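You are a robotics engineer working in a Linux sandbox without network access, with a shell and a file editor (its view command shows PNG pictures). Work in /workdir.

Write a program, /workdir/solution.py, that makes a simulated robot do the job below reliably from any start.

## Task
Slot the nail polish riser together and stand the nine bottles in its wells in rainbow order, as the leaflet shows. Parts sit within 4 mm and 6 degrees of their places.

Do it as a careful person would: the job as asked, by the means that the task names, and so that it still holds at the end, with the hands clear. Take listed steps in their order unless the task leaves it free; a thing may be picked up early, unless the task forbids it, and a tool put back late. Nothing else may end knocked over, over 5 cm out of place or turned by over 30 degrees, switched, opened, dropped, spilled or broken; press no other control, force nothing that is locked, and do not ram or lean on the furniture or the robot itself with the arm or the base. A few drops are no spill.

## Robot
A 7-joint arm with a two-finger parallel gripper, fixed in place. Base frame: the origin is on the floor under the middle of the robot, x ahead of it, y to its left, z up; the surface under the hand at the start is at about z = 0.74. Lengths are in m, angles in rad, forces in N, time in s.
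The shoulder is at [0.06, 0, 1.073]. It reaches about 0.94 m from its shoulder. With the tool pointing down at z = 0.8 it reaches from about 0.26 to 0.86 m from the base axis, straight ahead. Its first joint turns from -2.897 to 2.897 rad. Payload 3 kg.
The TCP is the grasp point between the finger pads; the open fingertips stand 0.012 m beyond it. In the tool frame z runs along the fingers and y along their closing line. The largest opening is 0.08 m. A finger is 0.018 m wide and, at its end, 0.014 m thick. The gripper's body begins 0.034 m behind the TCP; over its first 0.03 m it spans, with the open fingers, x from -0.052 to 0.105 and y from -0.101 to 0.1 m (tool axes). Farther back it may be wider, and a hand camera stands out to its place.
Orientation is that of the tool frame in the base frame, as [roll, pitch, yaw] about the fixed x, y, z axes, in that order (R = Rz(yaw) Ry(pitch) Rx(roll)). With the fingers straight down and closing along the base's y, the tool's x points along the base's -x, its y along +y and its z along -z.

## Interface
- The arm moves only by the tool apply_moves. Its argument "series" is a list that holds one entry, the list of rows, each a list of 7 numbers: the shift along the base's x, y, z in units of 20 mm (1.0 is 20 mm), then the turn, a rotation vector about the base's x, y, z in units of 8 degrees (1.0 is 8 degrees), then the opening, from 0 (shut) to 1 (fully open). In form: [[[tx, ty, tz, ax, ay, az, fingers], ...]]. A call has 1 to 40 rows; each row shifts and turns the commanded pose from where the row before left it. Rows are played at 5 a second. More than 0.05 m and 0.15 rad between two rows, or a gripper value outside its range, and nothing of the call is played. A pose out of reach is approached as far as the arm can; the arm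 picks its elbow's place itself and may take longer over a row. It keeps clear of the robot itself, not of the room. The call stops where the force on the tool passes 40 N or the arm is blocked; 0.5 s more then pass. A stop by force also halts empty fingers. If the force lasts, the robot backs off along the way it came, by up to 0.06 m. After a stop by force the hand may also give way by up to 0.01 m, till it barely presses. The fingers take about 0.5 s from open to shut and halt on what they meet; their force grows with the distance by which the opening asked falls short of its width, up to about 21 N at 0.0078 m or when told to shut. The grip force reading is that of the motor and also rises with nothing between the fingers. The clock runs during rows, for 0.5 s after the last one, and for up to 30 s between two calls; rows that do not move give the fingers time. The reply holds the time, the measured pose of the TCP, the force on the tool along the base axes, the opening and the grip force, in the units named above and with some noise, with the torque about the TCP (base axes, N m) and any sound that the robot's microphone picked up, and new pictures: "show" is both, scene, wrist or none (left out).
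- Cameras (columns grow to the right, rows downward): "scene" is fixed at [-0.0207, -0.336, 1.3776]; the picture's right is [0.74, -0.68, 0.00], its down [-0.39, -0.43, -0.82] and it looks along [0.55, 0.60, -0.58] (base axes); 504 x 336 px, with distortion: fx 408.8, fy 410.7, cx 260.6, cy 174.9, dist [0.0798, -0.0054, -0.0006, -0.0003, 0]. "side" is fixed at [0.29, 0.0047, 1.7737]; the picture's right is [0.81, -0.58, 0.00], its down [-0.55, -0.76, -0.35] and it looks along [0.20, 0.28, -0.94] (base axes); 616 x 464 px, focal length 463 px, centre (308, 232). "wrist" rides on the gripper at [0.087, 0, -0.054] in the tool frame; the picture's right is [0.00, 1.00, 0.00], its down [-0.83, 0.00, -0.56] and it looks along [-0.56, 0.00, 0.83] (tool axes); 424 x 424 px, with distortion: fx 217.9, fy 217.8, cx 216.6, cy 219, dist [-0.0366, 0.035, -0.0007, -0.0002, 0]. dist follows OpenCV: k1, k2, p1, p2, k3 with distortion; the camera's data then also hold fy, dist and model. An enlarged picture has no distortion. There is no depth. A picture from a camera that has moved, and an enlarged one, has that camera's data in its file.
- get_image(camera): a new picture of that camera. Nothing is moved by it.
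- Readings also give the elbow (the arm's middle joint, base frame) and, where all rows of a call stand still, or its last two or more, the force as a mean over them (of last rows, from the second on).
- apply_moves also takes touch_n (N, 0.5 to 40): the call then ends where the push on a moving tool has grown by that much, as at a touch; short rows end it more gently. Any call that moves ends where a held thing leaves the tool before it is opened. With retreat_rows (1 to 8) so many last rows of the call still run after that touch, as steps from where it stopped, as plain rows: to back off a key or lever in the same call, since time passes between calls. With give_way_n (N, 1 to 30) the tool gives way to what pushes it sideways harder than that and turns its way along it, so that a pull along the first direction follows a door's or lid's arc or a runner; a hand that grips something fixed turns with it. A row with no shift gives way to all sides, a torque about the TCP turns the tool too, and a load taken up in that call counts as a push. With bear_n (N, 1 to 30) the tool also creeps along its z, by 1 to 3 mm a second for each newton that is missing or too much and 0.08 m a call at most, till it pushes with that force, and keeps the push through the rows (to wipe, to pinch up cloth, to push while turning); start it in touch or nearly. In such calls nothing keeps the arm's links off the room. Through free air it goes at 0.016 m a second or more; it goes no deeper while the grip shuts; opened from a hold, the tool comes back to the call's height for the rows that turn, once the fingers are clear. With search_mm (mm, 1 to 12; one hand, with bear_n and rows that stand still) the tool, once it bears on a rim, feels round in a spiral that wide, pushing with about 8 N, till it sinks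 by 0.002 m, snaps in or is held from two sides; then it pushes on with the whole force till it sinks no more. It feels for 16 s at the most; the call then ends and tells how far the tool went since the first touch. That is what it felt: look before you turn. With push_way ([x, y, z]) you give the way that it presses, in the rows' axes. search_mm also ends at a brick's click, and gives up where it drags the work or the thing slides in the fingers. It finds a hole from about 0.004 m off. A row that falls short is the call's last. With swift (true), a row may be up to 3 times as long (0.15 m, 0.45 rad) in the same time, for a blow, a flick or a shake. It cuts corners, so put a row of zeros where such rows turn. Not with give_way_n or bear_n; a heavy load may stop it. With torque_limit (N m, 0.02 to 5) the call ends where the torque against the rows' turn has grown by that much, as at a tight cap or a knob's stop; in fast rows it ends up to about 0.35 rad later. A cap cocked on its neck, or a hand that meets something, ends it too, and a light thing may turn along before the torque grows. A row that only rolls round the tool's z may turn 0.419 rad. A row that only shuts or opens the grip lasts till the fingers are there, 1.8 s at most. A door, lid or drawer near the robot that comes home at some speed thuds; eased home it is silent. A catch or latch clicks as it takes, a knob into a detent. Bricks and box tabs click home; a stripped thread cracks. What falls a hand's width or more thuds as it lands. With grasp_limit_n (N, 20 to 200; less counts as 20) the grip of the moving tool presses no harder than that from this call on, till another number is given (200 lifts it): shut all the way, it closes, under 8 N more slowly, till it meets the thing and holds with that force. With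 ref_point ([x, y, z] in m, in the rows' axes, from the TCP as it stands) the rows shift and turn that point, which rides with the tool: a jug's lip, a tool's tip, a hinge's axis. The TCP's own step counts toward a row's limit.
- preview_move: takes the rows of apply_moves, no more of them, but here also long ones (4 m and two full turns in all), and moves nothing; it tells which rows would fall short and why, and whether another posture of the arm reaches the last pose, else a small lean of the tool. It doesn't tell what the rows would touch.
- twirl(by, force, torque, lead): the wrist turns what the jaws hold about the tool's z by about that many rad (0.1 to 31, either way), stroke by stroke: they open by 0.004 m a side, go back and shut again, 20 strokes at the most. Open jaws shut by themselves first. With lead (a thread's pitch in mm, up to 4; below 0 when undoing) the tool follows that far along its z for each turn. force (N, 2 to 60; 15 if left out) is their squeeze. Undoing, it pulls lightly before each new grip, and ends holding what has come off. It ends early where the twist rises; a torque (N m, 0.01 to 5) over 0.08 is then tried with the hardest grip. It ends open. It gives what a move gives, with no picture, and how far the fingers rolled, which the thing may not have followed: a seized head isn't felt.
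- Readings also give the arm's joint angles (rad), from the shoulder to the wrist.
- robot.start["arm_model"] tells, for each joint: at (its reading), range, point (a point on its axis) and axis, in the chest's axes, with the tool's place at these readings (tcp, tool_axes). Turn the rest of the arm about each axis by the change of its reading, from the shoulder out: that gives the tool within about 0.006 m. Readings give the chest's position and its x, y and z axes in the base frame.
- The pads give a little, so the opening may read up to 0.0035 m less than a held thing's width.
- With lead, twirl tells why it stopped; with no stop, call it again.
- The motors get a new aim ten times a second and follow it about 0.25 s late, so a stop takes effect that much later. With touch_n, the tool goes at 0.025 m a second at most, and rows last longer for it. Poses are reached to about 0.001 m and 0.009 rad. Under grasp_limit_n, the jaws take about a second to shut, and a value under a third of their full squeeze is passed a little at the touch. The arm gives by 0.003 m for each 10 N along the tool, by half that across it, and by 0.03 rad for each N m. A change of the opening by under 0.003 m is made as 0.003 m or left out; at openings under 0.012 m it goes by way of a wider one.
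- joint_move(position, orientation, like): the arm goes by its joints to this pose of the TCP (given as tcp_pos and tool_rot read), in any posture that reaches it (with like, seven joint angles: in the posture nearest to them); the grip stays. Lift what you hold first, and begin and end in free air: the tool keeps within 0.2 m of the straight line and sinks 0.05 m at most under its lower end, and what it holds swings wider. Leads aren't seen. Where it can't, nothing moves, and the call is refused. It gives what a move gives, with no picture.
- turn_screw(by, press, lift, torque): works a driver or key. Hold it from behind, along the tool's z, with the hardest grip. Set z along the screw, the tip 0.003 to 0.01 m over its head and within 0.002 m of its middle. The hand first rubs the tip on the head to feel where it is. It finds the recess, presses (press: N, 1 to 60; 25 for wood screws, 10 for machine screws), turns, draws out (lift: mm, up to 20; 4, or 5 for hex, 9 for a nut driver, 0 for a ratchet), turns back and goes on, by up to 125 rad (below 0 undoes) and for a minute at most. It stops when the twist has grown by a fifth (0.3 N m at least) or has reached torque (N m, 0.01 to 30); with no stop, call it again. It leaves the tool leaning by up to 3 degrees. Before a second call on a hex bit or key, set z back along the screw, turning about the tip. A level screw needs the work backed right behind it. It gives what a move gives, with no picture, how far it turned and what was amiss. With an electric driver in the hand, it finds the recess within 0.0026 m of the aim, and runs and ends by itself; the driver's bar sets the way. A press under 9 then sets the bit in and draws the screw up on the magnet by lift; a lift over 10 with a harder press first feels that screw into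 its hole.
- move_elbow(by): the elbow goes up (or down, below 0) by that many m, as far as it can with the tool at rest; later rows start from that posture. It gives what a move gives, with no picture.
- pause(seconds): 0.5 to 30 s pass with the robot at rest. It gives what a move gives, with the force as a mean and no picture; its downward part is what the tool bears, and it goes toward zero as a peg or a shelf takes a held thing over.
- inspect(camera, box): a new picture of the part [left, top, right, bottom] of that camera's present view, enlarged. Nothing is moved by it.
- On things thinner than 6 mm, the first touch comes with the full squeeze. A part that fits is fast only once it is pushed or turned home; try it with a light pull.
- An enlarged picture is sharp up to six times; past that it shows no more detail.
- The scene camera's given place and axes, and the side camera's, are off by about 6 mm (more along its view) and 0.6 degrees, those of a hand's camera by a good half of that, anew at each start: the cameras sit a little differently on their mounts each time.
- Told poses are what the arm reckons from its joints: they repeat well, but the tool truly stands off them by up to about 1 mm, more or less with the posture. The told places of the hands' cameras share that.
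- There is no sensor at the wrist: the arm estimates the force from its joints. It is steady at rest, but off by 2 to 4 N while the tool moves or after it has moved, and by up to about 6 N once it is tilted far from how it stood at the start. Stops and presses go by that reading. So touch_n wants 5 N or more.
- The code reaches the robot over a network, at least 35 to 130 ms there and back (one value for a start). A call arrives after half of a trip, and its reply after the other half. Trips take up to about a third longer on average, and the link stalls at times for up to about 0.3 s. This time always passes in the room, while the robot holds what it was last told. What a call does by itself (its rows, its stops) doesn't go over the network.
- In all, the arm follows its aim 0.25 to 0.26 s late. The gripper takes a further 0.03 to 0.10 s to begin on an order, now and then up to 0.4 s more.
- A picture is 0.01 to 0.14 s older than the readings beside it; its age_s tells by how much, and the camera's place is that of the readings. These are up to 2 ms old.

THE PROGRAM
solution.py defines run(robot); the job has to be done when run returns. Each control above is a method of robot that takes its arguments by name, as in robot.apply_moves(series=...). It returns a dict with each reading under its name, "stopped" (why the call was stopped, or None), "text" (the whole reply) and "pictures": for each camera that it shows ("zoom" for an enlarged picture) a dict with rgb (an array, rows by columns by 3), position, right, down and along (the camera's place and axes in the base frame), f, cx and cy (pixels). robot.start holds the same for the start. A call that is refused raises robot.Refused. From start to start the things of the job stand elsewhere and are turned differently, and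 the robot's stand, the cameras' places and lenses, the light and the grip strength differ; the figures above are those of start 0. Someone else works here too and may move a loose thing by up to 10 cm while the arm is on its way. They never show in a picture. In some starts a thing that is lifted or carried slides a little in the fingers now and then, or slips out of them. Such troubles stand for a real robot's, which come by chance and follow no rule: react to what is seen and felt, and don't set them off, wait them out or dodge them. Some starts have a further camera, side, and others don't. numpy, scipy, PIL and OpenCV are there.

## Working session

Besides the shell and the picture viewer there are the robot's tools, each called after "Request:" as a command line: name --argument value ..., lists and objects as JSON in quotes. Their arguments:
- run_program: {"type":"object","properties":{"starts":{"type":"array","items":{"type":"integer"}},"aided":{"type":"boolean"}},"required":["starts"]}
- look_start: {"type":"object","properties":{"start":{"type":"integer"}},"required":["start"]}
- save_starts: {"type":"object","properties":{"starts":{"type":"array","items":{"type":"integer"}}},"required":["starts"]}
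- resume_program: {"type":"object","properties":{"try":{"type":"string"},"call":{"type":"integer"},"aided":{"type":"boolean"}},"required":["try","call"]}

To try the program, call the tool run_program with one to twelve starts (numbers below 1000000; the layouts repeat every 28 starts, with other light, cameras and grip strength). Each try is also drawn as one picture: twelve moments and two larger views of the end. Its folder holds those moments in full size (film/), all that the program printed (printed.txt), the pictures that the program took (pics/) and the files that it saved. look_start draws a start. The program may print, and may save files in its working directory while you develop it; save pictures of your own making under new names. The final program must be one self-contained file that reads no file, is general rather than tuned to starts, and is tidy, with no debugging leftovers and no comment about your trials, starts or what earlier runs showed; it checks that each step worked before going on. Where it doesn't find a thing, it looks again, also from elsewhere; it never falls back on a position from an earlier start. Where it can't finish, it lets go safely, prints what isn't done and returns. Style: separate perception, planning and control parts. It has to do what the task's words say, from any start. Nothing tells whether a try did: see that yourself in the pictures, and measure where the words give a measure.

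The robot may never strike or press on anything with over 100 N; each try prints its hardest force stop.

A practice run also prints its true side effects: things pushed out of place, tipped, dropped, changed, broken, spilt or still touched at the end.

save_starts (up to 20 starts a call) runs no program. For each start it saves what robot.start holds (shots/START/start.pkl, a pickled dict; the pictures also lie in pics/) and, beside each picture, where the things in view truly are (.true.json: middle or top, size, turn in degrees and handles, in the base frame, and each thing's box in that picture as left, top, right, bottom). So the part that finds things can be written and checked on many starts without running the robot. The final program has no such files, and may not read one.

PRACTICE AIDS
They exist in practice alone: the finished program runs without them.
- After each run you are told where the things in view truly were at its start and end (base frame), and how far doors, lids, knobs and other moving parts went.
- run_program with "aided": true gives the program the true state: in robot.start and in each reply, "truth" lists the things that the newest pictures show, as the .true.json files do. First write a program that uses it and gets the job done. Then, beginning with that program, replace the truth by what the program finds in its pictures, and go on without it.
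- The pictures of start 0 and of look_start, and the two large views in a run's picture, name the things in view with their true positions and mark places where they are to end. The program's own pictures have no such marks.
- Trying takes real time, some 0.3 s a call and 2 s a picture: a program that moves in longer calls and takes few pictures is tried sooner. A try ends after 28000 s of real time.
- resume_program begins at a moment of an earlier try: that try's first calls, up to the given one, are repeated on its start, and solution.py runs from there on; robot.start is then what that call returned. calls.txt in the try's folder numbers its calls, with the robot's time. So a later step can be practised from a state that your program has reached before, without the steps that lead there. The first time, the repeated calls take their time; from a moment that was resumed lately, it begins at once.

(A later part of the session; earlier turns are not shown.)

Request:
run_program --starts '[168,169,170,171,172,173,174,175,176,177,178,179]' --aided false

```text
start 168: the program ran to its end; ended at 514 s after 268 calls; force stops 0; side effects: none; picture: runs/031_start168/film.png
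truly, at the start (base frame, m): riser base middle [0.606, 0.251, 0.756], turned 173.0 degrees; stepped side panel middle [0.567, -0.121, 0.803], turned -90.0 degrees; stepped side panel middle [0.567, -0.169, 0.803], turned -90.0 degrees; riser shelf middle [0.444, 0.522, 0.754], turned -46.0 degrees; riser shelf middle [0.588, 0.52, 0.756], turned -90.0 degrees; riser shelf middle [0.693, 0.495, 0.756], turned -83.0 degrees; polish bottle middle [0.582, 0.012, 0.787], turned -7.0 degrees; polish bottle middle [0.618, -0.065, 0.787], turned 116.0 degrees; polish bottle middle [0.518, 0.016, 0.787], turned -48.0 degrees; polish bottle middle [0.643, 0.064, 0.787], turned 34.0 degrees; polish bottle middle [0.363, 0.127, 0.779], turned 13.0 degrees; polish bottle middle [0.405, -0.026, 0.779], turned 70.0 degrees; polish bottle middle [0.521, -0.073, 0.787], turned 105.0 degrees; polish bottle middle [0.392, 0.037, 0.779], turned 112.0 degrees; polish bottle middle [0.629, 0.006, 0.787], turned -90.0 degrees; beige felt board middle [0.66, 0.24, 0.744], turned -90.0 degrees
truly, at the end (base frame, m): riser base middle [0.606, 0.251, 0.756], turned 173.0 degrees; stepped side panel middle [0.502, 0.263, 0.804], turned -7.0 degrees; stepped side panel middle [0.711, 0.238, 0.804], turned -7.0 degrees; riser shelf middle [0.607, 0.25, 0.816], turned 173.0 degrees; riser shelf middle [0.601, 0.201, 0.786], turned 173.0 degrees; riser shelf middle [0.613, 0.3, 0.846], turned -7.0 degrees; polish bottle middle [0.554, 0.307, 0.883], turned -16.0 degrees; polish bottle middle [0.614, 0.3, 0.883], turned 117.0 degrees; polish bottle middle [0.673, 0.293, 0.883], turned -58.0 degrees; polish bottle middle [0.548, 0.258, 0.853], turned 50.0 degrees; polish bottle middle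 [0.608, 0.25, 0.853], turned -133.0 degrees; polish bottle middle [0.667, 0.242, 0.853], turned 23.0 degrees; polish bottle middle [0.542, 0.208, 0.823], turned 151.0 degrees; polish bottle middle [0.602, 0.202, 0.823], turned 25.0 degrees; polish bottle middle [0.66, 0.195, 0.823], turned -22.0 degrees; beige felt board middle [0.66, 0.24, 0.744], turned -90.0 degrees
The riser is built and the nine bottles stand in rainbow order.

start 169: the program ran to its end; ended at 579 s after 283 calls; force stops 0; side effects: none; picture: runs/031_start169/film.png
truly, at the start (base frame, m): riser base middle [0.645, 0.214, 0.756], turned 178.0 degrees; stepped side panel middle [0.617, -0.171, 0.803], turned -90.0 degrees; stepped side panel middle [0.617, -0.219, 0.803], turned -90.0 degrees; riser shelf middle [0.478, 0.421, 0.753], turned -20.0 degrees; riser shelf middle [0.638, 0.47, 0.756], turned -90.0 degrees; riser shelf middle [0.715, 0.47, 0.756], turned -90.0 degrees; polish bottle middle [0.463, -0.003, 0.779], turned 178.0 degrees; polish bottle middle [0.608, -0.119, 0.787], turned -58.0 degrees; polish bottle middle [0.682, 0.025, 0.787], turned -164.0 degrees; polish bottle middle [0.381, -0.011, 0.779], turned -2.0 degrees; polish bottle middle [0.417, 0.076, 0.779], turned 13.0 degrees; polish bottle middle [0.617, -0.042, 0.787], turned -45.0 degrees; polish bottle middle [0.658, 0.092, 0.787], turned 92.0 degrees; polish bottle middle [0.683, -0.032, 0.787], turned 21.0 degrees; polish bottle middle [0.558, 0.028, 0.787], turned -26.0 degrees; panel holder middle [0.627, -0.195, 0.756], turned -90.0 degrees
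truly, at the end (base frame, m): riser base middle [0.645, 0.214, 0.756], turned 178.0 degrees; stepped side panel middle [0.54, 0.217, 0.804], turned -2.0 degrees; stepped side panel middle [0.75, 0.21, 0.804], turned -2.0 degrees; riser shelf middle [0.645, 0.163, 0.786], turned -2.0 degrees; riser shelf middle [0.647, 0.264, 0.846], turned 178.0 degrees; riser shelf middle [0.646, 0.213, 0.816], turned -2.0 degrees; polish bottle middle [0.588, 0.265, 0.883], turned 177.0 degrees; polish bottle middle [0.648, 0.263, 0.883], turned -48.0 degrees; polish bottle middle [0.708, 0.262, 0.883], turned -165.0 degrees; polish bottle middle [0.586, 0.214, 0.853], turned -138.0 degrees; polish bottle middle [0.647, 0.213, 0.853], turned -104.0 degrees; polish bottle middle [0.706, 0.212, 0.853], turned 48.0 degrees; polish bottle middle [0.585, 0.166, 0.823], turned 113.0 degrees; polish bottle middle [0.645, 0.163, 0.823], turned 83.0 degrees; polish bottle middle [0.705, 0.161, 0.823], turned -76.0 degrees; beige felt board middle [0.71, 0.19, 0.744], turned -90.0 degrees
Setback: stopped in row 12: the force on the tool changed by as much as was asked; the commanded pose now lies on the row's line, as far along as the tool got
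Setback: shelf 1 lies a little differently
Setback: shelf 1 is no longer where it was
The riser is built and the nine bottles stand in rainbow order.

start 170: the program ran to its end; ended at 341 s after 146 calls; force stops 0; side effects: none; picture: runs/031_start170/film.png
truly, at the start (base frame, m): riser base middle [0.622, 0.306, 0.756], turned -167.0 degrees; stepped side panel middle [0.567, -0.071, 0.803], turned -90.0 degrees; stepped side panel middle [0.567, -0.119, 0.803], turned -90.0 degrees; riser shelf middle [0.447, 0.565, 0.754], turned 125.0 degrees; riser shelf middle [0.588, 0.57, 0.756], turned -90.0 degrees; riser shelf middle [0.665, 0.57, 0.756], turned -90.0 degrees; polish bottle middle [0.34, 0.11, 0.779], turned 138.0 degrees; polish bottle middle [0.632, 0.024, 0.787], turned -123.0 degrees; polish bottle middle [0.505, 0.118, 0.787], turned -90.0 degrees; polish bottle middle [0.567, -0.006, 0.787], turned -90.0 degrees; polish bottle middle [0.629, 0.118, 0.787], turned -90.0 degrees; polish bottle middle [0.409, 0.065, 0.779], turned -70.0 degrees; polish bottle middle [0.556, 0.103, 0.787], turned 175.0 degrees; polish bottle middle [0.51, -0.02, 0.787], turned -99.0 degrees; polish bottle middle [0.431, 0.125, 0.779], turned 65.0 degrees; beige felt board middle [0.66, 0.29, 0.744], turned -90.0 degrees
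truly, at the end (base frame, m): riser base middle [0.622, 0.306, 0.756], turned -167.0 degrees; stepped side panel middle [0.52, 0.283, 0.804], turned 13.0 degrees; stepped side panel middle [0.724, 0.33, 0.804], turned 13.0 degrees; riser shelf middle [0.447, 0.565, 0.754], turned 125.0 degrees; riser shelf middle [0.359, 0.472, 0.748], turned -90.0 degrees; riser shelf middle [0.665, 0.57, 0.756], turned -90.0 degrees; polish bottle middle [0.34, 0.11, 0.779], turned 138.0 degrees; polish bottle middle [0.632, 0.024, 0.787], turned -123.0 degrees; polish bottle middle [0.505, 0.118, 0.787], turned -90.0 degrees; polish bottle middle [0.567, -0.006, 0.787], turned -90.0 degrees; polish bottle middle [0.629, 0.118, 0.787], turned -90.0 degrees; polish bottle middle [0.409, 0.065, 0.779], turned -70.0 degrees; polish bottle middle [0.556, 0.103, 0.787], turned 175.0 degrees; polish bottle middle [0.51, -0.02, 0.787], turned -99.0 degrees; polish bottle middle [0.431, 0.125, 0.779], turned 65.0 degrees; beige felt board middle [0.66, 0.29, 0.744], turned -90.0 degrees
Setback: shelf 1 has swung in the fingers
Setback: shelf 1 isn't seen in the hand
Setback: shelf 1 isn't seen in the hand
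Setback: shelf 1 isn't seen in the hand
Setback: shelf 1 isn't seen in the hand
Setback: shelf 1 isn't seen in the hand
Setback: shelf 1 isn't seen in the hand
Setback: shelf 1 isn't seen in the hand
Setback: shelf 1 isn't seen in the hand
Setback: shelf 1 isn't seen in the hand
Setback: shelf 1 isn't seen in the hand
Setback: shelf 1 isn't seen in the hand
Setback: shelf 1 isn't seen in the hand
Setback: shelf 1 isn't seen in the hand
Setback: shelf 1 isn't seen in the hand
Setback: shelf 1 isn't seen in the hand
Setback: shelf 1 isn't seen in the hand
Setback: shelf 1 isn't seen in the hand
Setback: shelf 1 isn't seen in the hand
Setback: shelf 1 isn't seen in the hand
Setback: shelf 1 isn't seen in the hand
Setback: shelf 1 isn't seen in the hand
Setback: shelf 1 isn't seen in the hand
Stopped: it isn't getting any further. Not in place: bottom shelf, middle shelf, top shelf, red, orange, yellow, green, teal, blue, purple, pink, black.

start 171: the program ran to its end; ended at 548 s after 294 calls; force stops 0; side effects: none; picture: runs/031_start171/film.png
truly, at the start (base frame, m): riser base middle [0.584, 0.236, 0.756], turned -177.0 degrees; stepped side panel middle [0.617, -0.121, 0.803], turned -90.0 degrees; stepped side panel middle [0.617, -0.169, 0.803], turned -90.0 degrees; riser shelf middle [0.451, 0.5, 0.748], turned -82.0 degrees; riser shelf middle [0.638, 0.52, 0.756], turned -90.0 degrees; riser shelf middle [0.715, 0.52, 0.756], turned -90.0 degrees; polish bottle middle [0.617, 0.006, 0.787], turned -90.0 degrees; polish bottle middle [0.679, -0.056, 0.787], turned -90.0 degrees; polish bottle middle [0.555, 0.068, 0.787], turned -90.0 degrees; polish bottle middle [0.58, -0.058, 0.787], turned 93.0 degrees; polish bottle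 middle [0.439, 0.024, 0.779], turned -33.0 degrees; polish bottle middle [0.555, 0.006, 0.787], turned -90.0 degrees; polish bottle middle [0.635, 0.069, 0.787], turned 163.0 degrees; polish bottle middle [0.466, 0.079, 0.779], turned 108.0 degrees; polish bottle middle [0.679, 0.006, 0.787], turned -90.0 degrees; panel holder middle [0.627, -0.145, 0.756], turned -90.0 degrees
truly, at the end (base frame, m): riser base middle [0.584, 0.236, 0.756], turned -177.0 degrees; stepped side panel middle [0.689, 0.243, 0.804], turned 3.0 degrees; stepped side panel middle [0.48, 0.231, 0.804], turned 3.0 degrees; riser shelf middle [0.588, 0.187, 0.786], turned 3.0 degrees; riser shelf middle [0.585, 0.237, 0.816], turned -177.0 degrees; riser shelf middle [0.582, 0.287, 0.846], turned 3.0 degrees; polish bottle middle [0.523, 0.285, 0.883], turned -102.0 degrees; polish bottle middle [0.583, 0.288, 0.883], turned -53.0 degrees; polish bottle middle [0.643, 0.291, 0.883], turned -123.0 degrees; polish bottle middle [0.525, 0.234, 0.853], turned 147.0 degrees; polish bottle middle [0.585, 0.237, 0.853], turned -93.0 degrees; polish bottle middle [0.645, 0.242, 0.853], turned -147.0 degrees; polish bottle middle [0.528, 0.184, 0.823], turned -170.0 degrees; polish bottle middle [0.588, 0.188, 0.823], turned 176.0 degrees; polish bottle middle [0.648, 0.191, 0.823], turned 3.0 degrees; beige felt board middle [0.71, 0.24, 0.744], turned -90.0 degrees
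Setback: stopped in row 3: the held thing left the tool; the commanded pose is now the measured one
The riser is built and the nine bottles stand in rainbow order.

start 172: the program ran to its end; ended at 708 s after 320 calls; force stops 0; side effects: none; picture: runs/031_start172/film.png
truly, at the start (base frame, m): riser base middle [0.577, 0.29, 0.756], turned -90.0 degrees; stepped side panel middle [0.567, -0.071, 0.803], turned -90.0 degrees; stepped side panel middle [0.567, -0.119, 0.803], turned -90.0 degrees; riser shelf middle [0.388, 0.511, 0.748], turned 72.0 degrees; riser shelf middle [0.585, 0.638, 0.756], turned -88.0 degrees; riser shelf middle [0.715, 0.579, 0.756], turned -117.0 degrees; polish bottle middle [0.372, 0.155, 0.779], turned -145.0 degrees; polish bottle middle [0.633, -0.023, 0.787], turned 22.0 degrees; polish bottle middle [0.42, 0.135, 0.755], turned -89.0 degrees; polish bottle middle [0.567, -0.006, 0.787], turned -90.0 degrees; polish bottle middle [0.465, 0.053, 0.779], turned -103.0 degrees; polish bottle middle [0.567, 0.081, 0.787], turned -95.0 degrees; polish bottle middle [0.373, 0.08, 0.779], turned 135.0 degrees; polish bottle middle [0.505, -0.006, 0.787], turned -90.0 degrees; polish bottle middle [0.624, 0.11, 0.787], turned -115.0 degrees; panel holder middle [0.577, -0.095, 0.756], turned -90.0 degrees
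truly, at the end (base frame, m): riser base middle [0.577, 0.29, 0.756], turned -90.0 degrees; stepped side panel middle [0.577, 0.395, 0.804], turned -90.0 degrees; stepped side panel middle [0.577, 0.185, 0.804], turned -90.0 degrees; riser shelf middle [0.528, 0.289, 0.786], turned 90.0 degrees; riser shelf middle [0.577, 0.29, 0.816], turned -90.0 degrees; riser shelf middle [0.627, 0.29, 0.846], turned -90.0 degrees; polish bottle middle [0.627, 0.35, 0.883], turned 117.0 degrees; polish bottle middle [0.627, 0.289, 0.883], turned -35.0 degrees; polish bottle middle [0.627, 0.23, 0.883], turned -168.0 degrees; polish bottle middle [0.577, 0.349, 0.853], turned -148.0 degrees; polish bottle middle [0.576, 0.29, 0.853], turned 160.0 degrees; polish bottle middle [0.577, 0.23, 0.853], turned 94.0 degrees; polish bottle middle [0.528, 0.35, 0.823], turned -86.0 degrees; polish bottle middle [0.528, 0.289, 0.823], turned -89.0 degrees; polish bottle middle [0.529, 0.23, 0.823], turned 177.0 degrees; beige felt board middle [0.66, 0.29, 0.744], turned -90.0 degrees
Setback: stopped in row 3: the held thing left the tool; the commanded pose is now the measured one
Setback: stopped in row 3: the held thing left the tool; the commanded pose is now the measured one
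The riser is built and the nine bottles stand in rainbow order.

start 173: the program ran to its end; ended at 506 s after 262 calls; force stops 0; side effects: none; picture: runs/031_start173/film.png
truly, at the start (base frame, m): riser base middle [0.536, 0.274, 0.756], turned 175.0 degrees; stepped side panel middle [0.567, -0.121, 0.803], turned -90.0 degrees; stepped side panel middle [0.567, -0.169, 0.803], turned -90.0 degrees; riser shelf middle [0.445, 0.53, 0.753], turned -123.0 degrees; riser shelf middle [0.588, 0.52, 0.756], turned -90.0 degrees; riser shelf middle [0.665, 0.52, 0.756], turned -90.0 degrees; polish bottle middle [0.573, 0.055, 0.787], turned -96.0 degrees; polish bottle middle [0.629, -0.056, 0.787], turned -90.0 degrees; polish bottle middle [0.467, 0.124, 0.779], turned -177.0 degrees; polish bottle middle [0.506, -0.032, 0.787], turned 118.0 degrees; polish bottle middle [0.629, 0.068, 0.787], turned -90.0 degrees; polish bottle middle [0.401, 0.131, 0.779], turned 37.0 degrees; polish bottle middle [0.343, 0.081, 0.779], turned 26.0 degrees; polish bottle middle [0.426, 0.019, 0.779], turned 121.0 degrees; polish bottle middle [0.629, 0.006, 0.787], turned -90.0 degrees; beige felt board middle [0.66, 0.24, 0.744], turned -90.0 degrees
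truly, at the end (base frame, m): riser base middle [0.536, 0.274, 0.756], turned 175.0 degrees; stepped side panel middle [0.641, 0.264, 0.804], turned -5.0 degrees; stepped side panel middle [0.432, 0.284, 0.804], turned -5.0 degrees; riser shelf middle [0.537, 0.273, 0.816], turned -5.0 degrees; riser shelf middle [0.532, 0.224, 0.786], turned 174.0 degrees; riser shelf middle [0.541, 0.324, 0.846], turned 175.0 degrees; polish bottle middle [0.482, 0.329, 0.883], turned -107.0 degrees; polish bottle middle [0.542, 0.324, 0.883], turned -61.0 degrees; polish bottle middle [0.601, 0.319, 0.883], turned 163.0 degrees; polish bottle middle [0.478, 0.278, 0.853], turned 176.0 degrees; polish bottle middle [0.537, 0.272, 0.853], turned -55.0 degrees; polish bottle middle [0.596, 0.267, 0.853], turned -31.0 degrees; polish bottle middle [0.471, 0.23, 0.823], turned -68.0 degrees; polish bottle middle [0.532, 0.224, 0.823], turned 9.0 degrees; polish bottle middle [0.592, 0.218, 0.823], turned -6.0 degrees; beige felt board middle [0.66, 0.24, 0.744], turned -90.0 degrees
The riser is built and the nine bottles stand in rainbow order.

start 174: the program ran to its end; ended at 558 s after 275 calls; force stops 0; side effects: none; picture: runs/031_start174/film.png
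truly, at the start (base frame, m): riser base middle [0.577, 0.29, 0.756], turned -90.0 degrees; stepped side panel middle [0.567, -0.071, 0.803], turned -90.0 degrees; stepped side panel middle [0.567, -0.119, 0.803], turned -90.0 degrees; riser shelf middle [0.422, 0.49, 0.753], turned -161.0 degrees; riser shelf middle [0.588, 0.57, 0.756], turned -90.0 degrees; riser shelf middle [0.714, 0.547, 0.756], turned 96.0 degrees; polish bottle middle [0.381, 0.017, 0.779], turned 26.0 degrees; polish bottle middle [0.621, 0.025, 0.787], turned -89.0 degrees; polish bottle middle [0.499, 0.07, 0.787], turned -177.0 degrees; polish bottle middle [0.426, 0.084, 0.779], turned -52.0 degrees; polish bottle middle [0.629, 0.118, 0.787], turned -90.0 degrees; polish bottle middle [0.503, 0.015, 0.787], turned -19.0 degrees; polish bottle middle [0.567, 0.118, 0.787], turned -90.0 degrees; polish bottle middle [0.371, 0.168, 0.779], turned -95.0 degrees; polish bottle middle [0.554, 0.069, 0.787], turned -162.0 degrees; beige felt board middle [0.66, 0.29, 0.744], turned -90.0 degrees
truly, at the end (base frame, m): riser base middle [0.577, 0.29, 0.756], turned -90.0 degrees; stepped side panel middle [0.578, 0.395, 0.804], turned -90.0 degrees; stepped side panel middle [0.578, 0.185, 0.804], turned -90.0 degrees; riser shelf middle [0.578, 0.29, 0.816], turned 90.0 degrees; riser shelf middle [0.528, 0.29, 0.786], turned -90.0 degrees; riser shelf middle [0.628, 0.29, 0.846], turned 90.0 degrees; polish bottle middle [0.629, 0.35, 0.883], turned -65.0 degrees; polish bottle middle [0.628, 0.29, 0.883], turned -151.0 degrees; polish bottle middle [0.629, 0.229, 0.883], turned 71.0 degrees; polish bottle middle [0.578, 0.351, 0.853], turned 86.0 degrees; polish bottle middle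 [0.579, 0.29, 0.853], turned 170.0 degrees; polish bottle middle [0.578, 0.23, 0.853], turned -35.0 degrees; polish bottle middle [0.529, 0.35, 0.823], turned -176.0 degrees; polish bottle middle [0.529, 0.291, 0.823], turned 32.0 degrees; polish bottle middle [0.528, 0.23, 0.823], turned 175.0 degrees; beige felt board middle [0.66, 0.29, 0.744], turned -90.0 degrees
The riser is built and the nine bottles stand in rainbow order.

start 175: the program ran to its end; ended at 568 s after 278 calls; force stops 0; side effects: none; picture: runs/031_start175/film.png
truly, at the start (base frame, m): riser base middle [0.592, 0.26, 0.756], turned 18.0 degrees; stepped side panel middle [0.567, -0.121, 0.803], turned -90.0 degrees; stepped side panel middle [0.567, -0.169, 0.803], turned -90.0 degrees; riser shelf middle [0.511, 0.52, 0.756], turned -90.0 degrees; riser shelf middle [0.604, 0.521, 0.756], turned 90.0 degrees; riser shelf middle [0.68, 0.561, 0.756], turned 85.0 degrees; polish bottle middle [0.567, 0.006, 0.787], turned -90.0 degrees; polish bottle middle [0.629, -0.056, 0.787], turned -90.0 degrees; polish bottle middle [0.556, -0.059, 0.787], turned -19.0 degrees; polish bottle middle [0.415, 0.103, 0.779], turned -91.0 degrees; polish bottle middle [0.594, 0.062, 0.787], turned -25.0 degrees; polish bottle middle [0.505, 0.006, 0.787], turned -90.0 degrees; polish bottle middle [0.418, 0.038, 0.779], turned -30.0 degrees; polish bottle middle [0.535, 0.075, 0.787], turned -109.0 degrees; polish bottle middle [0.629, 0.006, 0.787], turned -90.0 degrees; beige felt board middle [0.66, 0.24, 0.744], turned -90.0 degrees
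truly, at the end (base frame, m): riser base middle [0.592, 0.26, 0.756], turned 18.0 degrees; stepped side panel middle [0.492, 0.228, 0.804], turned 18.0 degrees; stepped side panel middle [0.692, 0.292, 0.804], turned 18.0 degrees; riser shelf middle [0.607, 0.213, 0.786], turned -162.0 degrees; riser shelf middle [0.593, 0.26, 0.816], turned 18.0 degrees; riser shelf middle [0.578, 0.308, 0.846], turned -162.0 degrees; polish bottle middle [0.521, 0.291, 0.883], turned -87.0 degrees; polish bottle middle [0.579, 0.308, 0.883], turned -68.0 degrees; polish bottle middle [0.635, 0.327, 0.883], turned 6.0 degrees; polish bottle middle [0.537, 0.243, 0.853], turned 122.0 degrees; polish bottle middle [0.594, 0.26, 0.853], turned 62.0 degrees; polish bottle middle [0.651, 0.278, 0.853], turned 2.0 degrees; polish bottle middle [0.551, 0.195, 0.823], turned -151.0 degrees; polish bottle middle [0.608, 0.212, 0.823], turned -25.0 degrees; polish bottle middle [0.665, 0.231, 0.823], turned 32.0 degrees; beige felt board middle [0.66, 0.24, 0.744], turned -90.0 degrees
Setback: stopped in row 5: the held thing left the tool; the commanded pose is now the measured one
The riser is built and the nine bottles stand in rainbow order.

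start 176: the program ran to its end; ended at 592 s after 281 calls; force stops 0; side effects: none; picture: runs/031_start176/film.png
truly, at the start (base frame, m): riser base middle [0.66, 0.224, 0.756], turned 178.0 degrees; stepped side panel middle [0.617, -0.121, 0.803], turned -90.0 degrees; stepped side panel middle [0.617, -0.169, 0.803], turned -90.0 degrees; riser shelf middle [0.431, 0.49, 0.752], turned 28.0 degrees; riser shelf middle [0.638, 0.52, 0.756], turned -90.0 degrees; riser shelf middle [0.716, 0.504, 0.756], turned -98.0 degrees; polish bottle middle [0.617, 0.006, 0.787], turned -90.0 degrees; polish bottle middle [0.679, 0.061, 0.787], turned 9.0 degrees; polish bottle middle [0.478, 0.078, 0.755], turned -108.0 degrees; polish bottle middle [0.617, -0.056, 0.787], turned -90.0 degrees; polish bottle middle [0.393, 0.065, 0.779], turned 173.0 degrees; polish bottle middle [0.555, 0.006, 0.787], turned -90.0 degrees; polish bottle middle [0.463, 0.039, 0.779], turned -118.0 degrees; polish bottle middle [0.555, -0.056, 0.787], turned -90.0 degrees; polish bottle middle [0.695, 0.014, 0.787], turned 5.0 degrees
truly, at the end (base frame, m): riser base middle [0.66, 0.224, 0.756], turned 178.0 degrees; stepped side panel middle [0.555, 0.228, 0.804], turned -2.0 degrees; stepped side panel middle [0.765, 0.22, 0.804], turned -2.0 degrees; riser shelf middle [0.659, 0.174, 0.786], turned 178.0 degrees; riser shelf middle [0.661, 0.223, 0.816], turned 178.0 degrees; riser shelf middle [0.661, 0.274, 0.846], turned -2.0 degrees; polish bottle middle [0.602, 0.276, 0.883], turned -122.0 degrees; polish bottle middle [0.662, 0.274, 0.883], turned 31.0 degrees; polish bottle middle [0.722, 0.272, 0.883], turned 158.0 degrees; polish bottle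 middle [0.601, 0.225, 0.853], turned -27.0 degrees; polish bottle middle [0.661, 0.223, 0.853], turned 57.0 degrees; polish bottle middle [0.721, 0.221, 0.853], turned -152.0 degrees; polish bottle middle [0.599, 0.176, 0.823], turned -80.0 degrees; polish bottle middle [0.658, 0.175, 0.823], turned 4.0 degrees; polish bottle middle [0.719, 0.171, 0.823], turned -43.0 degrees; beige felt board middle [0.71, 0.24, 0.744], turned -90.0 degrees
The riser is built and the nine bottles stand in rainbow order.

start 177: the program ran to its end; ended at 512 s after 274 calls; force stops 0; side effects: none; picture: runs/031_start177/film.png
truly, at the start (base frame, m): riser base middle [0.309, 0.578, 0.756], turned -45.0 degrees; stepped side panel middle [0.557, 0.315, 0.803], turned -45.0 degrees; stepped side panel middle [0.591, 0.281, 0.803], turned -45.0 degrees; riser shelf middle [0.064, 0.729, 0.756], turned -45.0 degrees; riser shelf middle [0.004, 0.599, 0.748], turned 103.0 degrees; riser shelf middle [0.193, 0.832, 0.756], turned 111.0 degrees; polish bottle middle [0.421, 0.375, 0.787], turned -69.0 degrees; polish bottle middle [0.506, 0.443, 0.787], turned -51.0 degrees; polish bottle middle [0.384, 0.426, 0.787], turned -132.0 degrees; polish bottle middle [0.564, 0.405, 0.787], turned -148.0 degrees; polish bottle middle [0.474, 0.484, 0.787], turned 36.0 degrees; polish bottle middle [0.33, 0.256, 0.779], turned 146.0 degrees; polish bottle middle [0.275, 0.364, 0.779], turned -89.0 degrees; polish bottle middle [0.467, 0.317, 0.787], turned -45.0 degrees; polish bottle middle [0.363, 0.331, 0.779], turned -12.0 degrees; panel holder middle [0.581, 0.305, 0.756], turned -45.0 degrees
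truly, at the end (base frame, m): riser base middle [0.309, 0.578, 0.756], turned -45.0 degrees; stepped side panel middle [0.235, 0.652, 0.804], turned -45.0 degrees; stepped side panel middle [0.384, 0.504, 0.804], turned -45.0 degrees; riser shelf middle [0.31, 0.579, 0.816], turned -45.0 degrees; riser shelf middle [0.275, 0.543, 0.786], turned 135.0 degrees; riser shelf middle [0.346, 0.613, 0.846], turned 135.0 degrees; polish bottle middle [0.304, 0.656, 0.883], turned -141.0 degrees; polish bottle middle [0.346, 0.614, 0.883], turned -62.0 degrees; polish bottle middle [0.388, 0.571, 0.883], turned 150.0 degrees; polish bottle middle [0.267, 0.621, 0.853], turned 162.0 degrees; polish bottle middle [0.31, 0.579, 0.853], turned -26.0 degrees; polish bottle middle [0.353, 0.536, 0.853], turned -26.0 degrees; polish bottle middle [0.233, 0.585, 0.823], turned -142.0 degrees; polish bottle middle [0.276, 0.543, 0.823], turned -48.0 degrees; polish bottle middle [0.318, 0.499, 0.823], turned 5.0 degrees; beige felt board middle [0.368, 0.636, 0.744], turned -45.0 degrees
The riser is built and the nine bottles stand in rainbow order.

start 178: the program ran to its end; ended at 584 s after 314 calls; force stops 0; side effects: none; picture: runs/031_start178/film.png
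truly, at the start (base frame, m): riser base middle [0.491, 0.144, 0.756], turned 145.0 degrees; stepped side panel middle [0.567, -0.221, 0.803], turned -90.0 degrees; stepped side panel middle [0.567, -0.269, 0.803], turned -90.0 degrees; riser shelf middle [0.418, 0.342, 0.753], turned -1.0 degrees; riser shelf middle [0.588, 0.42, 0.756], turned -90.0 degrees; riser shelf middle [0.704, 0.335, 0.756], turned -88.0 degrees; polish bottle middle [0.433, -0.044, 0.779], turned 36.0 degrees; polish bottle middle [0.629, -0.156, 0.787], turned -90.0 degrees; polish bottle middle [0.505, -0.032, 0.787], turned -90.0 degrees; polish bottle middle [0.499, -0.145, 0.787], turned -164.0 degrees; polish bottle middle [0.629, -0.032, 0.787], turned -90.0 degrees; polish bottle middle [0.518, -0.089, 0.787], turned -103.0 degrees; polish bottle middle [0.567, -0.032, 0.787], turned -90.0 degrees; polish bottle middle [0.442, -0.134, 0.779], turned -130.0 degrees; polish bottle middle [0.6, -0.101, 0.787], turned -86.0 degrees; panel holder middle [0.577, -0.245, 0.756], turned -90.0 degrees
truly, at the end (base frame, m): riser base middle [0.491, 0.144, 0.756], turned 145.0 degrees; stepped side panel middle [0.578, 0.084, 0.804], turned -35.0 degrees; stepped side panel middle [0.406, 0.206, 0.804], turned -35.0 degrees; riser shelf middle [0.521, 0.186, 0.846], turned -35.0 degrees; riser shelf middle [0.493, 0.145, 0.816], turned 145.0 degrees; riser shelf middle [0.464, 0.104, 0.786], turned 145.0 degrees; polish bottle middle [0.472, 0.22, 0.883], turned 6.0 degrees; polish bottle middle [0.521, 0.186, 0.883], turned -112.0 degrees; polish bottle middle [0.57, 0.151, 0.883], turned -152.0 degrees; polish bottle middle [0.445, 0.18, 0.853], turned -139.0 degrees; polish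 bottle middle [0.493, 0.145, 0.853], turned -17.0 degrees; polish bottle middle [0.542, 0.111, 0.853], turned -39.0 degrees; polish bottle middle [0.416, 0.139, 0.823], turned -77.0 degrees; polish bottle middle [0.463, 0.104, 0.823], turned -59.0 degrees; polish bottle middle [0.513, 0.069, 0.823], turned -22.0 degrees; beige felt board middle [0.66, 0.14, 0.744], turned -90.0 degrees
Setback: stopped in row 3: the held thing left the tool; the commanded pose is now the measured one
The riser is built and the nine bottles stand in rainbow order.

start 179: the program ran to its end; ended at 595 s after 335 calls; force stops 0; side effects: none; picture: runs/031_start179/film.png
truly, at the start (base frame, m): riser base middle [0.342, 0.638, 0.756], turned 42.0 degrees; stepped side panel middle [0.557, 0.315, 0.803], turned -45.0 degrees; stepped side panel middle [0.591, 0.281, 0.803], turned -45.0 degrees; riser shelf middle [0.074, 0.721, 0.756], turned 140.0 degrees; riser shelf middle [0.119, 0.783, 0.756], turned -45.0 degrees; riser shelf middle [0.218, 0.857, 0.756], turned -13.0 degrees; polish bottle middle [0.568, 0.401, 0.787], turned 169.0 degrees; polish bottle middle [0.321, 0.249, 0.779], turned -37.0 degrees; polish bottle middle [0.474, 0.412, 0.787], turned -113.0 degrees; polish bottle middle [0.314, 0.353, 0.779], turned -26.0 degrees; polish bottle middle [0.467, 0.493, 0.787], turned -45.0 degrees; polish bottle middle [0.502, 0.359, 0.787], turned -58.0 degrees; polish bottle middle [0.403, 0.486, 0.787], turned 170.0 degrees; polish bottle middle [0.346, 0.445, 0.787], turned 169.0 degrees; polish bottle middle [0.39, 0.396, 0.787], turned 39.0 degrees
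truly, at the end (base frame, m): riser base middle [0.343, 0.637, 0.756], turned 42.0 degrees; stepped side panel middle [0.265, 0.568, 0.804], turned 42.0 degrees; stepped side panel middle [0.421, 0.709, 0.804], turned 42.0 degrees; riser shelf middle [0.377, 0.602, 0.786], turned 42.0 degrees; riser shelf middle [0.343, 0.639, 0.816], turned -138.0 degrees; riser shelf middle [0.309, 0.676, 0.846], turned 42.0 degrees; polish bottle middle [0.265, 0.637, 0.883], turned 161.0 degrees; polish bottle middle [0.309, 0.677, 0.883], turned -33.0 degrees; polish bottle middle [0.354, 0.717, 0.883], turned -112.0 degrees; polish bottle middle [0.298, 0.599, 0.853], turned 13.0 degrees; polish bottle middle [0.343, 0.639, 0.853], turned 39.0 degrees; polish bottle middle [0.388, 0.679, 0.853], turned 23.0 degrees; polish bottle middle [0.333, 0.561, 0.823], turned -168.0 degrees; polish bottle middle [0.377, 0.603, 0.823], turned -125.0 degrees; polish bottle middle [0.42, 0.643, 0.823], turned 125.0 degrees; beige felt board middle [0.368, 0.636, 0.744], turned -45.0 degrees
Setback: panel 2 won't go into its place
The riser is built and the nine bottles stand in rainbow order.
```

View /workdir/runs/031_start170/film.png

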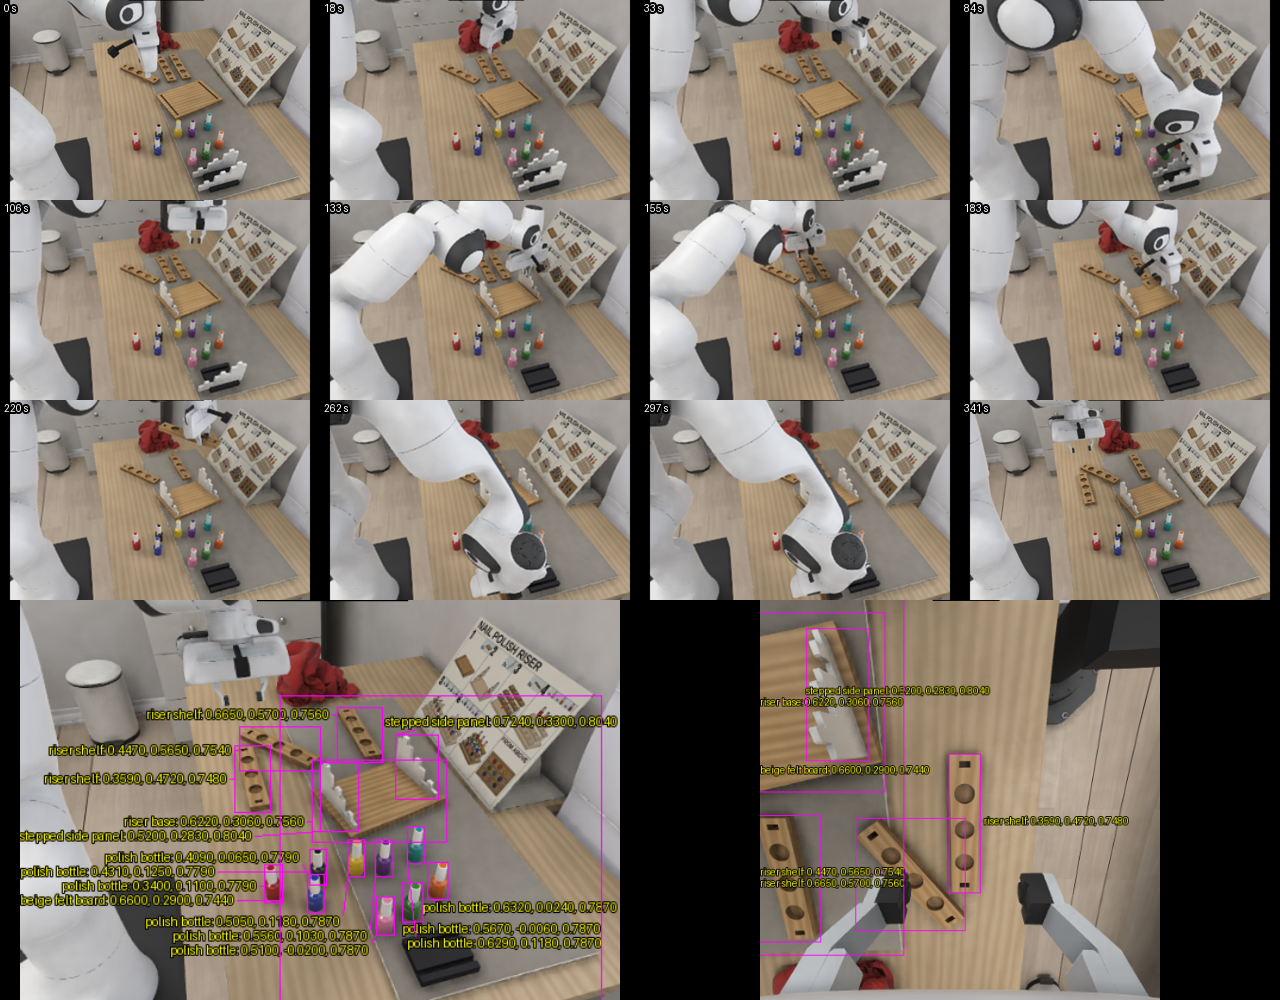

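```bash
cd /workdir; cut -c1-220 runs/031_start170/calls.txt | sed -n 55,146p; ls runs/031_start170/pics | grep png | tr '\n' ' '; cat dev/replay.py
```

```text
55 139.8 s apply_moves
56 139.9 s inspect
57 143.3 s apply_moves
58 143.4 s inspect
59 146.4 s apply_moves
60 146.5 s inspect
61 154.8 s apply_moves
62 154.9 s inspect
63 159.5 s apply_moves
64 159.6 s inspect
65 160.8 s apply_moves
66 162.2 s apply_moves
67 163.4 s apply_moves
68 167.7 s apply_moves
69 167.8 s inspect
70 171.7 s apply_moves
71 171.8 s inspect
72 173.5 s apply_moves
73 176.1 s apply_moves
74 176.2 s inspect
75 178.0 s apply_moves
76 178.1 s inspect
77 182.8 s apply_moves
78 187.0 s apply_moves
79 187.1 s inspect
80 190.2 s apply_moves
81 190.3 s inspect
82 197.1 s apply_moves
83 197.2 s inspect
84 201.7 s apply_moves
85 201.7 s inspect
86 203.6 s apply_moves
87 206.2 s apply_moves
88 206.3 s inspect
89 208.1 s apply_moves
90 208.2 s inspect
91 212.8 s apply_moves
92 216.8 s apply_moves
93 216.9 s inspect
94 220.0 s apply_moves
95 220.1 s inspect
96 227.1 s apply_moves
97 227.2 s inspect
98 234.7 s apply_moves
99 234.8 s inspect
100 237.4 s apply_moves
101 237.6 s inspect
102 244.6 s apply_moves
103 244.7 s inspect
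104 246.6 s apply_moves
105 246.7 s inspect
106 248.4 s apply_moves
107 248.5 s inspect
108 257.4 s apply_moves
109 257.5 s inspect
110 259.6 s apply_moves
111 259.7 s inspect
112 261.8 s apply_moves
113 261.9 s inspect
114 267.7 s apply_moves
115 267.7 s inspect
116 269.8 s apply_moves
117 269.9 s inspect
118 271.9 s apply_moves
119 272.0 s inspect
120 281.5 s apply_moves
121 281.6 s inspect
122 283.7 s apply_moves
123 283.8 s inspect
124 285.8 s apply_moves
125 285.9 s inspect
126 295.2 s apply_moves
127 295.3 s inspect
128 297.5 s apply_moves
129 297.5 s inspect
130 299.3 s apply_moves
131 299.4 s inspect
132 305.2 s apply_moves
133 305.3 s inspect
134 307.3 s apply_moves
135 307.4 s inspect
136 309.4 s apply_moves
137 309.5 s inspect
138 319.0 s apply_moves
139 319.1 s inspect
140 321.1 s apply_moves
141 321.1 s inspect
142 325.1 s apply_moves
143 325.1 s inspect
144 329.9 s apply_moves
145 331.2 s apply_moves
146 341.4 s apply_moves
000_scene.png 000_side.png 000_wrist.png 003_zoom.png 005_zoom.png 008_zoom.png 011_zoom.png 013_zoom.png 016_zoom.png 018_zoom.png 021_zoom.png 024_zoom.png 026_zoom.png 029_zoom.png 032_zoom.png 037_zoom.png 039_zoom.png 043_zoom.png 046_zoom.png 049_zoom.png 051_zoom.png 054_zoom.png 056_zoom.png 061_zoom.png 064_zoom.png 067_zoom.png 070_zoom.png 073_zoom.png 075_zoom.png 078_zoom.png 080_zoom.png 086_zoom.png 088_zoom.png 092_zoom.png 094_zoom.png 098_zoom.png 100_zoom.png 103_zoom.png 105_zoom.png 108_zoom.png 111_zoom.png 114_zoom.png 117_zoom.png 119_zoom.png 122_zoom.png 124_zoom.png 126_zoom.png 128_zoom.png 131_zoom.png 133_zoom.png 135_zoom.png 138_zoom.png 140_zoom.png 142_zoom.png 144_zoom.png 147_zoom.png 149_zoom.png 151_zoom.png 153_zoom.png 156_zoom.png 158_zoom.png 160_zoom.png 162_zoom.png 164_zoom.png 167_zoom.png 169_zoom.png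 171_zoom.png """Replays a final-build try from its saved pictures: python dev/replay.py RUN START [n pictures]"""
import sys,glob,json,pickle,os
import numpy as np, cv2
from scipy.spatial.transform import Rotation
run,start=sys.argv[1],sys.argv[2]; limit=int(sys.argv[3]) if len(sys.argv)>3 else 999
src=open(f'/workdir/runs/{run}/solution.py').read()+open('/workdir/dev/trace.py').read()
G={'__name__':'sol'}
import types; mod=types.ModuleType('sol'); sys.modules['sol']=mod; G=mod.__dict__
exec(compile(src,'sol','exec'),G)
pics=sorted(glob.glob(f'/workdir/runs/{run}/pics/*_zoom.png'),key=lambda f:int(f.split('/')[-1].split('_')[0]))
calls=[l.split() for l in open(f'/workdir/runs/{run}/calls.txt')]
class Robot:
    class Refused(Exception): pass
    start=pickle.load(open(f'/workdir/shots/{start}/start.pkl','rb'))
    n=0; k=0
    def pic(s):
        f=pics[s.k]; p=json.load(open(f[:-4]+'.json')); p['rgb']=cv2.imread(f)[...,::-1].copy(); return p
    def job(s):
        f=sys._getframe()
        while not isinstance(f.f_locals.get('self'),G['Job']): f=f.f_back
        return f.f_locals['self']
    def check(s,name):
        if s.k>=min(limit,len(pics)) or calls[s.n][3]!=name: raise RuntimeError('replay ends at call %d picture %d'%(s.n+1,s.k))
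        s.n+=1; return float(calls[s.n-1][1])
    def apply_moves(s,series,**kw):
        t=s.check('apply_moves'); J=s.job(); A=J.arm
        pose=G['camera_pose'](s.pic())@G['inverse'](A.eye) if calls[s.n][3]=='inspect' else A.aim
        w=A.opening if A.opening>0 else J.move.grip.width
        stop='touch' if kw.get('touch_n') in (6,7,14) else None
        if calls[s.n][3]=='pause': stop,w='slipped',0.0
        Q=lambda:{'joint angles':[0,0,2.0*(s.n+1<len(calls) and calls[s.n+1][3]=='joint_move' and calls[s.n][3]=='apply_moves' or s.n+2<len(calls) and calls[s.n+2][3]=='joint_move' and calls[s.n][3]=='inspect'),0,0,0,0]}
        s.last=dict(tcp_pos=pose[:3,3],tool_rot=Rotation.from_matrix(pose[:3,:3]).as_euler('xyz'),width=w,stopped=None,clock=t,**Q())
        if os.environ.get('V'): print(s.n,len(series[0]),'rows ->',A.aim[:3,3].round(3),(G['tool_angles'](A.aim)/G['DEG']).round(),'bearing %.0f'%np.degrees(np.arctan2(A.aim[1,3],A.aim[0,3])),'spare',J.planner.reach.solve([A.aim])[0].round(2),flush=True)
        return dict(tcp_pos=pose[:3,3],tool_rot=Rotation.from_matrix(pose[:3,:3]).as_euler('xyz'),width=w,stopped=stop,clock=t,**Q())
    def pause(s,**kw):
        s.check('pause'); return s.last
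    def joint_move(s,**kw):
        s.check('joint_move'); return dict(s.last,**{'joint angles':[0]*7})
    def inspect(s,**kw):
        t=s.check('inspect'); p=s.pic(); s.k+=1
        return dict(pictures=dict(zoom=p),clock=t)
os.chdir(f'/workdir/runs/{run}')
G['run'](Robot())
```

Request:
save_starts --starts '[170,179,169]'

```text
shots/170: start.pkl, pics/000_scene.true.json, pics/000_wrist.true.json, pics/000_side.true.json
shots/179: start.pkl, pics/000_scene.true.json, pics/000_wrist.true.json, pics/000_side.true.json
shots/169: start.pkl, pics/000_scene.true.json, pics/000_wrist.true.json, pics/000_side.true.json
```

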